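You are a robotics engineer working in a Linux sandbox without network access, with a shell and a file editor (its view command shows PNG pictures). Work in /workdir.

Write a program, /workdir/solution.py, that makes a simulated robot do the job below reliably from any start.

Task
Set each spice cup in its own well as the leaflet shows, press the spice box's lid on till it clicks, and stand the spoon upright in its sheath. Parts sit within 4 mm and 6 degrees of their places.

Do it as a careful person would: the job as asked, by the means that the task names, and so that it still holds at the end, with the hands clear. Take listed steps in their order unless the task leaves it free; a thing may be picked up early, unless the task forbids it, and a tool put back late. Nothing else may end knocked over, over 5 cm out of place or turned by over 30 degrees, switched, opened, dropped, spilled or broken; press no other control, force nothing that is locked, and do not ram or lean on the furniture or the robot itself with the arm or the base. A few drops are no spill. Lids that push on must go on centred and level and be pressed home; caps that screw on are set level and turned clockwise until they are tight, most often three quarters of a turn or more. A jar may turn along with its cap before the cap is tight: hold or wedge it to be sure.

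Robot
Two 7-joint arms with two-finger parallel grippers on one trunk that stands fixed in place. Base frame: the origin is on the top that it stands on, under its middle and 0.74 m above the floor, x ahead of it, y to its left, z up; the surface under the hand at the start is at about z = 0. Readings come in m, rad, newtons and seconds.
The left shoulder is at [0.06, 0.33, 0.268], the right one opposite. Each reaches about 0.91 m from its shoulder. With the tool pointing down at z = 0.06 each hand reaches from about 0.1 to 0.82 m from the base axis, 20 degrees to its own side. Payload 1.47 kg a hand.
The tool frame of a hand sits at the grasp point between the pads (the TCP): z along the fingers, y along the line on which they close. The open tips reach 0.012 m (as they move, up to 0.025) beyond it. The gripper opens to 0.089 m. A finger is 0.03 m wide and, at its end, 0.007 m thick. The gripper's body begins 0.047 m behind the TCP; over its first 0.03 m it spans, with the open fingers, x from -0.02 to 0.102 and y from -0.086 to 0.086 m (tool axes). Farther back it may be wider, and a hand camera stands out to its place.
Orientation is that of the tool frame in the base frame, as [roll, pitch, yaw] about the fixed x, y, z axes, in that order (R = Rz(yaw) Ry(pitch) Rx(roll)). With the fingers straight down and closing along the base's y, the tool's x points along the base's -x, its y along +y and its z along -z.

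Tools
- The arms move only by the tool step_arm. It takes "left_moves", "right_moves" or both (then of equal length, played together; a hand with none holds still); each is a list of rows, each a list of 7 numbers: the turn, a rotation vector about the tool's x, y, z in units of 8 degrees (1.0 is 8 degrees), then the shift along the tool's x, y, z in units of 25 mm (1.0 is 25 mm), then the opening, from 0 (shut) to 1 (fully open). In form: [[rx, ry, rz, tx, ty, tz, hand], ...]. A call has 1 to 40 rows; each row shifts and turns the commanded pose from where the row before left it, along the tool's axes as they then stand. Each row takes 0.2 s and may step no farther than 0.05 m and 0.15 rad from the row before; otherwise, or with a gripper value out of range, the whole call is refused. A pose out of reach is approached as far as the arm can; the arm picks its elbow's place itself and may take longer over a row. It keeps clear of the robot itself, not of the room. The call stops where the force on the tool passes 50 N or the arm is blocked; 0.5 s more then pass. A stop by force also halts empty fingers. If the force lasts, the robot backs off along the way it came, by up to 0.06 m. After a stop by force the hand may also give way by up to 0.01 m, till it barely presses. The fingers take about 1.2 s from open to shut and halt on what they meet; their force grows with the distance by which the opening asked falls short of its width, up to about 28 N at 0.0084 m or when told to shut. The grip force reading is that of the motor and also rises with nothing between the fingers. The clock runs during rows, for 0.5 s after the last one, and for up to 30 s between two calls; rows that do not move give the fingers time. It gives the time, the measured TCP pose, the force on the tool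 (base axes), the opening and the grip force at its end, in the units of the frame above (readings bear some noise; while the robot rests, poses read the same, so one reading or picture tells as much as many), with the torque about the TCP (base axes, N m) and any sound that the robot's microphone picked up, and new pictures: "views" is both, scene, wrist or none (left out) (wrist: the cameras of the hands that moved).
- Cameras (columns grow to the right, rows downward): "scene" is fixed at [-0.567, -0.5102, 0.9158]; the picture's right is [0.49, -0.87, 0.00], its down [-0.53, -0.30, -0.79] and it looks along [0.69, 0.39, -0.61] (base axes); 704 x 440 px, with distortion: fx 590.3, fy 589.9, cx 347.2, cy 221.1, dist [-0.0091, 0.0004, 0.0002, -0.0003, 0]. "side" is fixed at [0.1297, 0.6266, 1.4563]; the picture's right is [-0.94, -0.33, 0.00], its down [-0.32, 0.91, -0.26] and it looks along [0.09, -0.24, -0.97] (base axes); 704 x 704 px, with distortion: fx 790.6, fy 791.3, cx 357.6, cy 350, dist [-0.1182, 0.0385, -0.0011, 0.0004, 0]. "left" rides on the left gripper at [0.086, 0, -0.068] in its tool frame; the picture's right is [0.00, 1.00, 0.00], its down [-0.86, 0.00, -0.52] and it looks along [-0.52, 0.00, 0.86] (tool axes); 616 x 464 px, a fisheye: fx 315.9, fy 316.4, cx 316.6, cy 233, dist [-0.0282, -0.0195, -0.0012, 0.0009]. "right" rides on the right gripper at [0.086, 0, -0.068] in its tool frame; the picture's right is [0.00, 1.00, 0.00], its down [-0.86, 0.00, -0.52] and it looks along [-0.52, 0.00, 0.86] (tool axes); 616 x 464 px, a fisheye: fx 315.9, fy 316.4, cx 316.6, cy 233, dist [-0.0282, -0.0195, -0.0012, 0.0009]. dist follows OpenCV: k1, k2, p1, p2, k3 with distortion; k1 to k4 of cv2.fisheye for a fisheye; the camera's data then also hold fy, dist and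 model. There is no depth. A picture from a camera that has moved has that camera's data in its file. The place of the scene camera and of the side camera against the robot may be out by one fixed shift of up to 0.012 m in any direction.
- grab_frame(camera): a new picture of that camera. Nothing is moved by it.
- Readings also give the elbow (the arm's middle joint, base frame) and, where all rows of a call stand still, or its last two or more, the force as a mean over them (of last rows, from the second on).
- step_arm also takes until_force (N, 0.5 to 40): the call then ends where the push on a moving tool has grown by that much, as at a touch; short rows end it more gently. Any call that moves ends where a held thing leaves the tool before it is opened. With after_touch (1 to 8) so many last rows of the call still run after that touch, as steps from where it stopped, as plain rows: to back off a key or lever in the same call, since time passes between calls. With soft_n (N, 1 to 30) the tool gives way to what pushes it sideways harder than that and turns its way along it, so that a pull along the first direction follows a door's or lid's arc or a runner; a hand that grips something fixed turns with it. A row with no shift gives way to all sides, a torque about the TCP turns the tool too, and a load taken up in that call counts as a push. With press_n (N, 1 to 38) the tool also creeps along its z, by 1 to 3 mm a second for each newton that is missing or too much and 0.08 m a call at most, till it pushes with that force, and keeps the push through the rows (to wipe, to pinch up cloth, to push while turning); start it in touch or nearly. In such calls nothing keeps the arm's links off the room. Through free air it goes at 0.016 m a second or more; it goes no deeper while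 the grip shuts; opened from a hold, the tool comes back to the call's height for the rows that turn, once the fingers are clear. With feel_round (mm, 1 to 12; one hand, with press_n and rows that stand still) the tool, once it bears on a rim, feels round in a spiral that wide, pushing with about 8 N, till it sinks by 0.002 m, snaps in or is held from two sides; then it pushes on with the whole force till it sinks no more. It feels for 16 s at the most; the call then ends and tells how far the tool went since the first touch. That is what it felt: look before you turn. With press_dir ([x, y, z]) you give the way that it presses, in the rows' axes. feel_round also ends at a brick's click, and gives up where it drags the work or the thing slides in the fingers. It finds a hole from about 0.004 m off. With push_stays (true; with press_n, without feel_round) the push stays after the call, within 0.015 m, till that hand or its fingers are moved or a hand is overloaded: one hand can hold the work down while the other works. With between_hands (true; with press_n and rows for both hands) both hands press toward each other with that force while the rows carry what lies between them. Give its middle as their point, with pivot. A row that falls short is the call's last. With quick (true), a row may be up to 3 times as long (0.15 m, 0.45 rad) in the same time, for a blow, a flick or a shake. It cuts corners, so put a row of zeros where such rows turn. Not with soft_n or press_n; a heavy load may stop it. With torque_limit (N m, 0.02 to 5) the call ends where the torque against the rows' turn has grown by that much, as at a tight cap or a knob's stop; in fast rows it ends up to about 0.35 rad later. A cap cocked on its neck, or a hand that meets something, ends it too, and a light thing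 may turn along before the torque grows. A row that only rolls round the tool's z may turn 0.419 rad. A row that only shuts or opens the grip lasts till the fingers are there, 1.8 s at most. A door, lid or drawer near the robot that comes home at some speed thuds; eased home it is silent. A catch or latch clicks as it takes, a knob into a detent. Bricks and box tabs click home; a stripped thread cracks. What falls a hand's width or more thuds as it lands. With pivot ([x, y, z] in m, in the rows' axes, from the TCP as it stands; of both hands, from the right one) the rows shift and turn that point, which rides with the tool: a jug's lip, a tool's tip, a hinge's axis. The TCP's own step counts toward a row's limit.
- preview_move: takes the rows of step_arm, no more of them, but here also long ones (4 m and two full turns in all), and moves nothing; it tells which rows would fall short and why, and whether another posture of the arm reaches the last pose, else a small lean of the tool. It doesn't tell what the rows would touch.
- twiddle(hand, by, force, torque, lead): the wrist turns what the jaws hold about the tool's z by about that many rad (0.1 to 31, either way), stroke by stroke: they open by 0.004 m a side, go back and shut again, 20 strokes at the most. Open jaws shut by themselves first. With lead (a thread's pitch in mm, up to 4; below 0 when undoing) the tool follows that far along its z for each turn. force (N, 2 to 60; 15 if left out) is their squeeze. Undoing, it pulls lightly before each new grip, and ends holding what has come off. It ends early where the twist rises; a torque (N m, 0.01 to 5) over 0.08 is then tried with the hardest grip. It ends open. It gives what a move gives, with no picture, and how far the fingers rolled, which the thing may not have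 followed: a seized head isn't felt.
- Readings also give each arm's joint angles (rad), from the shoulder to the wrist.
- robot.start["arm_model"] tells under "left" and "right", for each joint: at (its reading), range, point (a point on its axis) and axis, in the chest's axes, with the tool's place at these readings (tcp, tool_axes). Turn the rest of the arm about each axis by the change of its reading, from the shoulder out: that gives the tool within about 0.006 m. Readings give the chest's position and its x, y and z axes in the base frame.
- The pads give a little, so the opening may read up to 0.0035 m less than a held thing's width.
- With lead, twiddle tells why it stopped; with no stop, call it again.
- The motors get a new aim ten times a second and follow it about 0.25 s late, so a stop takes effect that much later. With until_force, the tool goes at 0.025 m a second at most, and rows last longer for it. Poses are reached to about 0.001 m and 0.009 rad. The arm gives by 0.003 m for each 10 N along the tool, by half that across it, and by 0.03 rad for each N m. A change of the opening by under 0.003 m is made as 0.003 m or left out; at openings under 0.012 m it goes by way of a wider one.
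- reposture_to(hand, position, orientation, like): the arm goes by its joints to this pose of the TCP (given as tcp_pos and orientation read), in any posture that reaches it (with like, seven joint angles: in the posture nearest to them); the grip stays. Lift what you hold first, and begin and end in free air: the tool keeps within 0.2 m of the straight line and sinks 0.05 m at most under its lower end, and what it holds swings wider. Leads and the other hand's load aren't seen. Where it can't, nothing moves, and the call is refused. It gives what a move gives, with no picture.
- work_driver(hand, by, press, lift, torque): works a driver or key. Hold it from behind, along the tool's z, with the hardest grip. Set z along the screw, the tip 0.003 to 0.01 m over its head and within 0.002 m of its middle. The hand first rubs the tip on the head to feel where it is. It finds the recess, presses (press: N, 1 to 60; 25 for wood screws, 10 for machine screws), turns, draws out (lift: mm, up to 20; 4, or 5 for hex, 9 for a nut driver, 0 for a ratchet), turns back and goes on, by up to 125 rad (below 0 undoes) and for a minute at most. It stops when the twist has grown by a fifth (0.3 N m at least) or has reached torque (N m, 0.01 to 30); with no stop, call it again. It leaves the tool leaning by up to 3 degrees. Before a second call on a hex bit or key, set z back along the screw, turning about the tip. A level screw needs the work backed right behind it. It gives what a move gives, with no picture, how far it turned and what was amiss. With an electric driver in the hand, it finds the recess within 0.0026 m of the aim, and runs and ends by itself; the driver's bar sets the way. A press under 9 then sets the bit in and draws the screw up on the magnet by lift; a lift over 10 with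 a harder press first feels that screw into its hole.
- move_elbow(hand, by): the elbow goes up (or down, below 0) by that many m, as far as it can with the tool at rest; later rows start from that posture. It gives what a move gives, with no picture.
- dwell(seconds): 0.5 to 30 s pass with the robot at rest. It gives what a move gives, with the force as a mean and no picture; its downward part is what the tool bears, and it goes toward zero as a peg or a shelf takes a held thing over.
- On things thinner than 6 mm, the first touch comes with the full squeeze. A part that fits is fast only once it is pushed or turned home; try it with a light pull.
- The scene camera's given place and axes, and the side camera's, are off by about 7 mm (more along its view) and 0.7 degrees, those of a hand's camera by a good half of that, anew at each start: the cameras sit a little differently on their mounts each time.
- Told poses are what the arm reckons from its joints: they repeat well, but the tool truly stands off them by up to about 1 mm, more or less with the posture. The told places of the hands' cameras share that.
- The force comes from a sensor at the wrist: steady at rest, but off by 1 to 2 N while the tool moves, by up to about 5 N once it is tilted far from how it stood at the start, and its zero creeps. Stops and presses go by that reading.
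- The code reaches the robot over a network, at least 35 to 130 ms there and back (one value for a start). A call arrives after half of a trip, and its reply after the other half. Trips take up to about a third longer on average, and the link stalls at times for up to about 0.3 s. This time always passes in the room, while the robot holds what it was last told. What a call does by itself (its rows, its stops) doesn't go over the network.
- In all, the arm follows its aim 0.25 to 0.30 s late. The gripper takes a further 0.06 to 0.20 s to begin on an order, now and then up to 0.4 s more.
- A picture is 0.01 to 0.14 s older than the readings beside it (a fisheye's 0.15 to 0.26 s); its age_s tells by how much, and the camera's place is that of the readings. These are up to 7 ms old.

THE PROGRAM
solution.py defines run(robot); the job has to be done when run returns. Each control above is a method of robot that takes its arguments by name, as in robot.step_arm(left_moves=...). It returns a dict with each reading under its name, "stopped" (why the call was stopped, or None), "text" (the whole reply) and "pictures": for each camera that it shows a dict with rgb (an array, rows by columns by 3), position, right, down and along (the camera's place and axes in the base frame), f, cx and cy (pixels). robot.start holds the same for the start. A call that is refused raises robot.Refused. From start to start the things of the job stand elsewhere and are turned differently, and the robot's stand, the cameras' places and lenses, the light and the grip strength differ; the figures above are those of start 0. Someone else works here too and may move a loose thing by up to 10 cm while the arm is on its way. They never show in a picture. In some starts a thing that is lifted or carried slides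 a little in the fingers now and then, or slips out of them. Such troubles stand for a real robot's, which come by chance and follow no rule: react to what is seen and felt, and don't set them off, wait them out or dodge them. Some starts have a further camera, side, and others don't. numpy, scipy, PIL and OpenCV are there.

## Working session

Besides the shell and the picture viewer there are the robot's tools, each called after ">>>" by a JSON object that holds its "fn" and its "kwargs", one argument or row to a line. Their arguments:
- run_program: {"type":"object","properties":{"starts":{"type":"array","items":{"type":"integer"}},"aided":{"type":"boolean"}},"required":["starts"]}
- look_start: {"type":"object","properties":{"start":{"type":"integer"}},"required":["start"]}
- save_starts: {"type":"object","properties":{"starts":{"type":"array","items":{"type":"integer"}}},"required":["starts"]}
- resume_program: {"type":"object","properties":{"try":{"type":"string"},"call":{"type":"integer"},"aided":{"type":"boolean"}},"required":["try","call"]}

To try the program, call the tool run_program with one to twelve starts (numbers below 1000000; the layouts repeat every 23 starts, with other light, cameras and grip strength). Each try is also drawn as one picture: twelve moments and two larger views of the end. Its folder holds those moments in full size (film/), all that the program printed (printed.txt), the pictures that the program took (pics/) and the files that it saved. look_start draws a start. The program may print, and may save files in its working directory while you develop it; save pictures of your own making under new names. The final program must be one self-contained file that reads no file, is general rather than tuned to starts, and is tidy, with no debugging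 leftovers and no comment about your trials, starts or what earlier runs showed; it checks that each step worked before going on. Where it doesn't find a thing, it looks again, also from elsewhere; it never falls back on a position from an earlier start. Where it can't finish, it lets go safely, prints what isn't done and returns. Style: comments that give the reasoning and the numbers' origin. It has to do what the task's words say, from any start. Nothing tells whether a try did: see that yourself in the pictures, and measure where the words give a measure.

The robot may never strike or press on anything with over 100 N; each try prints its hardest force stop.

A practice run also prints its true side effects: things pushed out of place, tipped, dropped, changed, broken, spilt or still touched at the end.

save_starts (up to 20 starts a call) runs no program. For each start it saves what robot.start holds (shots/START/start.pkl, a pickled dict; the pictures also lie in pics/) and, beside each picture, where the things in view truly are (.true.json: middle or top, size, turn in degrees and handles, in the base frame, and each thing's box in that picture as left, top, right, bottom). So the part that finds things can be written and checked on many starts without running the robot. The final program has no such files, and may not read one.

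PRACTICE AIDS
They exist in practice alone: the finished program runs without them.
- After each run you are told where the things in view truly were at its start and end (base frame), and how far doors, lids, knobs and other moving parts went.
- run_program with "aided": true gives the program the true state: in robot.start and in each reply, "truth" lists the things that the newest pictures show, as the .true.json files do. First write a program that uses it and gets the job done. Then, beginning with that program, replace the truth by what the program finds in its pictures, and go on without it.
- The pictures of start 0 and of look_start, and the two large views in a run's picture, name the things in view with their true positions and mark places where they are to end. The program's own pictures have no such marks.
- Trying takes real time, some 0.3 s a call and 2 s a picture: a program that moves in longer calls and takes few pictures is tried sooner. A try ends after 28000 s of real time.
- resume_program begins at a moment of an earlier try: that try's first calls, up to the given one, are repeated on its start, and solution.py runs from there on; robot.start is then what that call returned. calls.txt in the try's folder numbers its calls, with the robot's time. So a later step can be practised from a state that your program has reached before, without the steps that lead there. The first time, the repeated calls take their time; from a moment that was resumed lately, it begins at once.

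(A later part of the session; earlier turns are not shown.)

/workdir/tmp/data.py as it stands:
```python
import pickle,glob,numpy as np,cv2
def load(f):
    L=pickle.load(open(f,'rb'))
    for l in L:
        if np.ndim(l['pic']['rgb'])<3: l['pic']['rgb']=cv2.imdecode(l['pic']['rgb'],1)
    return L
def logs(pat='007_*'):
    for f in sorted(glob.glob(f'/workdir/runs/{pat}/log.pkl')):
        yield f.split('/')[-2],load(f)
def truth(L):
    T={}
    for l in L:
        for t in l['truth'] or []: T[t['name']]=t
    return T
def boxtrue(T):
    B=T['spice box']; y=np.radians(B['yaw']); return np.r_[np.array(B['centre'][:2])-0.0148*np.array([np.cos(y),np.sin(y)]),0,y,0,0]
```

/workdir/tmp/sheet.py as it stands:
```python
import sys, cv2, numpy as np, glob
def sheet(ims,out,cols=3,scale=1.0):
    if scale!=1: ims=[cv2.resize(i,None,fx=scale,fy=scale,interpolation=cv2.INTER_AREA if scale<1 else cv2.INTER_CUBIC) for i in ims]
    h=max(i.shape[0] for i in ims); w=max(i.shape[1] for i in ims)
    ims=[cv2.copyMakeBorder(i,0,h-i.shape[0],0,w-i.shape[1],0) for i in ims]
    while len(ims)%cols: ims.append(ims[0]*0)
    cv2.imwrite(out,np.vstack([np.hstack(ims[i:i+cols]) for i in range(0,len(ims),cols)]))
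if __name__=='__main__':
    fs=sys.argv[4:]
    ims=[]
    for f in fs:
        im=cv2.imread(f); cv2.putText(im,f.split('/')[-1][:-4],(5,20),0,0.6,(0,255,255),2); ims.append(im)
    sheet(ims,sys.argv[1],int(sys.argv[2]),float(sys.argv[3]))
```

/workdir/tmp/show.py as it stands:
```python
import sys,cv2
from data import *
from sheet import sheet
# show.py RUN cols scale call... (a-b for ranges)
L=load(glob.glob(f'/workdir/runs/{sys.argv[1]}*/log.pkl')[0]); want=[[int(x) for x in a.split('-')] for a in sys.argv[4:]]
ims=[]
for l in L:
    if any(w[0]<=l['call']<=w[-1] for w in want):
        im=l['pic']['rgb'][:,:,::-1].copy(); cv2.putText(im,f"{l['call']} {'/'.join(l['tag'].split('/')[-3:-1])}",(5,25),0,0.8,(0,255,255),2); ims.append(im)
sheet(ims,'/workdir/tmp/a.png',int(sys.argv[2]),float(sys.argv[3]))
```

```bash
cd /workdir/tmp && python show.py 011_start24 2 0.9 254 281 && grep -n "lower/feel" ../runs/011_start2[45]/out.txt | cut -c1-150
```

```text
../runs/011_start24/out.txt:61:[59]    seat_cup/lower/feel l t=118.8 p=[0.3931, 0.1492, 0.0503] w=0.0509 F=[0.6, -0.1, 0.8] J=[0.1, 0.1, 0.4, 2.6, -0.
../runs/011_start24/out.txt:83:[79]    seat_cup/set_aside/lower/feel l t=145.2 p=[0.314, 0.3199, 0.0456] w=0.0513 F=[0.7, 0.0, 1.1] J=[-0.1, -0.2, 0.2
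../runs/011_start24/out.txt:106:[100]    seat_cup/lower/feel l t=174.8 p=[0.3939, 0.0856, 0.0506] w=0.0513 F=[0.1, 0.1, 0.6] J=[0.3, 0.2, 0.3, 2.4, -0
../runs/011_start24/out.txt:132:[123]    seat_cup/lower/feel l t=208.5 p=[0.3374, 0.1162, 0.0501] w=0.0517 F=[-0.3, 0.2, 0.5] J=[0.7, -0.0, -0.0, 2.7,
../runs/011_start24/out.txt:174:[163]    seat_cup/set_aside/lower/feel l t=259.7 p=[0.2116, 0.1286, 0.0465] w=0.0517 F=[0.4, 0.1, 0.6] J=[1.0, -0.3, -
../runs/011_start24/out.txt:205:[194]    seat_cup/set_aside/lower/feel l t=294.9 p=[0.2011, 0.1179, 0.0468] w=0.0509 F=[-0.1, 0.3, 1.6] J=[1.0, -0.3, 
../runs/011_start24/out.txt:228:[215]    seat_cup/lower/feel l t=324.6 p=[0.4484, 0.1805, 0.0498] w=0.0509 F=[0.6, 0.3, 0.4] J=[0.5, 0.2, -0.2, 2.4, 0
../runs/011_start24/out.txt:272:[256]    seat_cup/lower/feel l t=377.3 p=[0.4507, 0.1164, 0.06] w=0.0509 F=[0.6, 0.5, 0.5] J=[0.2, 0.2, 0.3, 2.3, -0.1
../runs/011_start24/out.txt:280:[262]    set_aside/lower/feel l t=386.8 p=[0.3309, -0.0214, 0.0476] w=0.0509 F=[0.5, 0.2, 0.3] J=[0.5, 0.3, 0.4, 2.3, 
../runs/011_start24/out.txt:303:[283]    seat_cup/lower/feel r t=419.8 p=[0.4494, 0.1172, 0.0604] w=0.0513 F=[0.8, 0.3, 0.6] J=[0.7, 0.6, 0.2, 1.7, -0
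../runs/011_start24/out.txt:311:[289]    set_aside/lower/feel r t=429.2 p=[0.3307, -0.0199, 0.0474] w=0.0509 F=[0.3, 0.2, 0.1] J=[0.6, 0.2, 0.3, 2.5, 
../runs/011_start24/out.txt:334:[310]    seat_cup/lower/feel r t=461.6 p=[0.4487, 0.1168, 0.0605] w=0.0513 F=[0.6, -0.9, 0.1] J=[0.7, 0.6, 0.2, 1.7, -
../runs/011_start24/out.txt:342:[316]    set_aside/lower/feel r t=470.8 p=[0.3302, -0.0194, 0.0464] w=0.0513 F=[0.0, -0.2, -0.2] J=[0.6, 0.2, 0.2, 2.5
../runs/011_start24/out.txt:365:[337]    seat_cup/lower/feel r t=503.8 p=[0.4498, 0.1172, 0.0606] w=0.0513 F=[-0.1, -0.9, 0.1] J=[0.7, 0.6, 0.2, 1.7, 
../runs/011_start24/out.txt:373:[343]    set_aside/lower/feel r t=513.0 p=[0.3306, -0.0196, 0.0465] w=0.0513 F=[0.6, 0.1, 0.0] J=[0.6, 0.2, 0.2, 2.5, 
../runs/011_start25/out.txt:62:[60]    seat_cup/lower/feel l t=119.0 p=[0.3471, 0.1346, 0.0499] w=0.0515 F=[0.0, 0.0, 0.1] J=[0.1, -0.0, 0.5, 2.7, 0.0
../runs/011_start25/out.txt:85:[81]    seat_cup/set_aside/lower/feel l t=148.5 p=[0.3161, 0.3094, 0.0464] w=0.0508 F=[-0.1, -0.1, 0.6] J=[0.2, -0.1, -
../runs/011_start25/out.txt:108:[102]    seat_cup/lower/feel l t=179.3 p=[0.3633, 0.072, 0.0505] w=0.0508 F=[-0.1, -0.1, 0.8] J=[0.6, 0.1, 0.1, 2.5, -
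../runs/011_start25/out.txt:133:[125]    seat_cup/set_aside/lower/feel r t=214.2 p=[0.1306, -0.0773, 0.0466] w=0.0505 F=[-0.4, 0.6, 0.3] J=[1.2, -0.2,
../runs/011_start25/out.txt:156:[146]    seat_cup/lower/feel r t=244.8 p=[0.3008, 0.0885, 0.0504] w=0.0505 F=[-0.3, 0.4, 0.4] J=[1.0, 0.3, 0.0, 2.2, -
../runs/011_start25/out.txt:183:[170]    seat_cup/lower/feel l t=289.4 p=[0.3929, 0.18, 0.0499] w=0.0508 F=[-0.6, -0.2, 0.7] J=[0.6, 0.0, -0.2, 2.6, 0
../runs/011_start25/out.txt:209:[193]    seat_cup/lower/feel l t=328.1 p=[0.41, 0.1181, 0.0599] w=0.0512 F=[-0.1, -0.3, -0.4] J=[0.2, 0.1, 0.3, 2.5, -
../runs/011_start25/out.txt:217:[199]    set_aside/lower/feel l t=338.4 p=[0.3203, -0.0507, 0.0472] w=0.0512 F=[-0.1, -0.3, 0.7] J=[0.5, 0.3, 0.4, 2.3
../runs/011_start25/out.txt:241:[221]    seat_cup/lower/feel r t=377.2 p=[0.4086, 0.1183, 0.0501] w=0.0512 F=[0.0, 0.1, 0.7] J=[1.2, 0.6, -0.3, 1.8, 0
../runs/011_start25/out.txt:269:[246]    seat_cup/lower/feel l t=418.3 p=[0.2853, 0.1503, 0.0503] w=0.0508 F=[-0.4, -0.3, 0.8] J=[0.8, -0.2, -0.1, 2.9
../runs/011_start25/out.txt:296:[270]    seat_cup/lower/feel r t=456.7 p=[0.3309, 0.1969, 0.06] w=0.0505 F=[-0.3, 0.0, -0.6] J=[0.9, 0.6, 0.3, 1.7, -0
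../runs/011_start25/out.txt:304:[276]    set_aside/lower/feel r t=465.8 p=[0.2097, 0.2509, 0.0469] w=0.0505 F=[0.0, -0.1, 0.7] J=[1.0, 0.7, 0.3, 1.7, 
```

View /workdir/tmp/a.png

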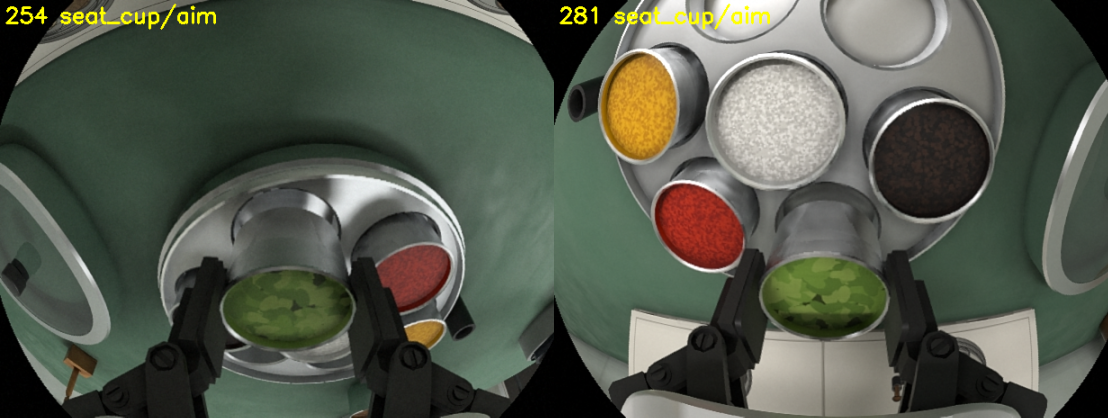

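```bash
cd /workdir/tmp; grep -n "Setback" ../runs/011_start0/out.txt | head; ls ../runs/011_start0 ../runs/011_start0/film; python - <<'E'
import cv2,numpy as np
from data import *
a=cv2.imread('/workdir/start0/pics/000_scene.png'); b=cv2.imread('/workdir/start0/pics/000_side.png')
L=load('/workdir/runs/011_start0/log.pkl'); print([(l['call'],l['tag']) for l in L][-8:])
c=L[-1]['pic']['rgb'][:,:,::-1]; d=L[-2]['pic']['rgb'][:,:,::-1]
top=np.hstack([cv2.resize(a,(704,440)),cv2.resize(b[150:590,150:678],(528,440))])
cv2.imwrite('a.png',np.vstack([top,np.hstack([c,d])]))
E
```

```text
192:[180] Setback: the mustard seed is not where it was.
199:[187] Setback: the mustard seed is not where it was.
206:[194] Setback: the mustard seed is not where it was.
213:[201] Setback: the mustard seed is not where it was.
220:[208] Setback: the mustard seed is not where it was.
236:    raise Setback(f"the {name} is not where it was")
237:<run_path>.Setback: the mustard seed is not where it was
../runs/011_start0:
calls.txt
film
film.png
log.pkl
out.txt
pics
printed.txt
solution.py

../runs/011_start0/film:
00_0s.png
01_25s.png
02_49s.png
03_69s.png
04_91s.png
05_113s.png
06_145s.png
07_172s.png
08_203s.png
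09_238s.png
10_296s.png
11_330s.png
[(185, 'seat_cup/close_in/look'), (187, 'seat_cup/take/look'), (192, 'seat_cup/close_in/look'), (194, 'seat_cup/take/look'), (199, 'seat_cup/close_in/look'), (201, 'seat_cup/take/look'), (206, 'seat_cup/close_in/look'), (208, 'seat_cup/take/look')]
```

View /workdir/tmp/a.png

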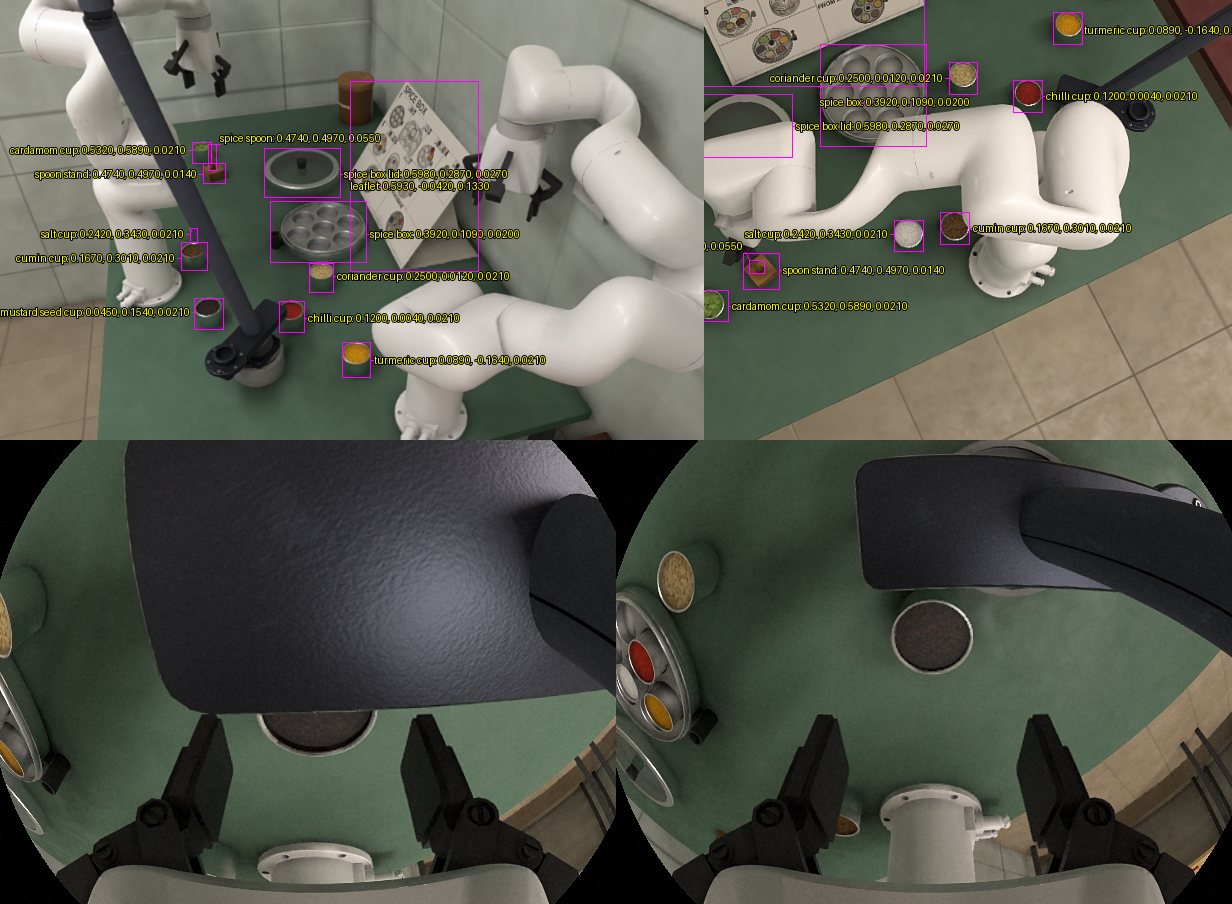

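```bash
cd /workdir/tmp && python - <<'E'
import json,numpy as np,pickle
np.set_printoptions(precision=3,suppress=True)
s=pickle.load(open('/workdir/shots/0/start.pkl','rb')); p=s['pictures']['scene']
for u,v in ((252,330),(205,230),(150,120),(97,5),(278,305),(215,372)):
    d=np.array(p['along'])+np.array(p['right'])*(u-p['cx'])/p['f']+np.array(p['down'])*(v-p['cy'])/p['f']
    o=np.array(p['position']); print((u,v),o-d*o[1]/d[1])
for h in ('left','right'): print(h,s['arm_model'][h]['range'])
E
cat data.py; grep -n "left the tool" ../runs/011_start24/out.txt | cut -c1-400; tail -5 ../runs/011_start24/printed.txt
```

```text
(252, 330) [-0.017  0.     0.101]
(205, 230) [-0.084  0.     0.381]
(150, 120) [-0.138  0.     0.584]
(97, 5) [-0.17   0.     0.727]
(278, 305) [0.065 0.    0.093]
(215, 372) [-0.122  0.     0.098]
left [[-3.05433, 3.05433], [-2.02458, 2.05949], [-3.05433, 3.05433], [-0.05236, 3.15905], [-3.05433, 3.05433], [-1.65806, 3.10669], [-3.05433, 3.05433]]
right [[-3.05433, 3.05433], [-2.02458, 2.05949], [-3.05433, 3.05433], [-0.05236, 3.15905], [-3.05433, 3.05433], [-1.65806, 3.10669], [-3.05433, 3.05433]]
import pickle,glob,numpy as np,cv2
def load(f):
    L=pickle.load(open(f,'rb'))
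    for l in L:
        if np.ndim(l['pic']['rgb'])<3: l['pic']['rgb']=cv2.imdecode(l['pic']['rgb'],1)
    return L
def logs(pat='007_*'):
    for f in sorted(glob.glob(f'/workdir/runs/{pat}/log.pkl')):
        yield f.split('/')[-2],load(f)
def truth(L):
    T={}
    for l in L:
        for t in l['truth'] or []: T[t['name']]=t
    return T
def boxtrue(T):
    B=T['spice box']; y=np.radians(B['yaw']); return np.r_[np.array(B['centre'][:2])-0.0148*np.array([np.cos(y),np.sin(y)]),0,y,0,0]
149:[139]    seat_cup/set_aside/carry/go l t=230.8 p=[0.1466, 0.1563, 0.1043] w=0.03 F=[-0.2, 0.1, -0.1] J=[1.1, -0.7, -0.0, 3.0, -0.0, 1.0, 0.0] stopped in row 3 (left hand): the held thing left the tool; the commanded pose is now the measured one 
150:[139] Setback: the left arm was stopped: stopped in row 3 (left hand): the held thing left the tool; the commanded pose is now the measured one.
246:[232]    seat_cup/carry/go l t=347.4 p=[0.4202, 0.3738, 0.1059] w=0.0262 F=[0.0, 0.2, 0.6] J=[-0.1, -0.2, -0.0, 2.6, 0.0, 0.7, 0.0] stopped in row 3 (left hand): the held thing left the tool; the commanded pose is now the measured one 
247:[232] Setback: the left arm was stopped: stopped in row 3 (left hand): the held thing left the tool; the commanded pose is now the measured one.
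cpu 19 [139] Setback: the left arm was stopped: stopped in row 3 (left hand): the held thing left the t; [173] Setback: the mustard seed is not where it was.; [232] Setback: the left arm was stopped: stopped in row 3 (left hand): the held thing left the t; [257] Setback: the cardamom did not go down into its well.; [284] Setback: the cardamom did not go down into its well.; [311] Setback: the cardamom did not go down into its well.
```

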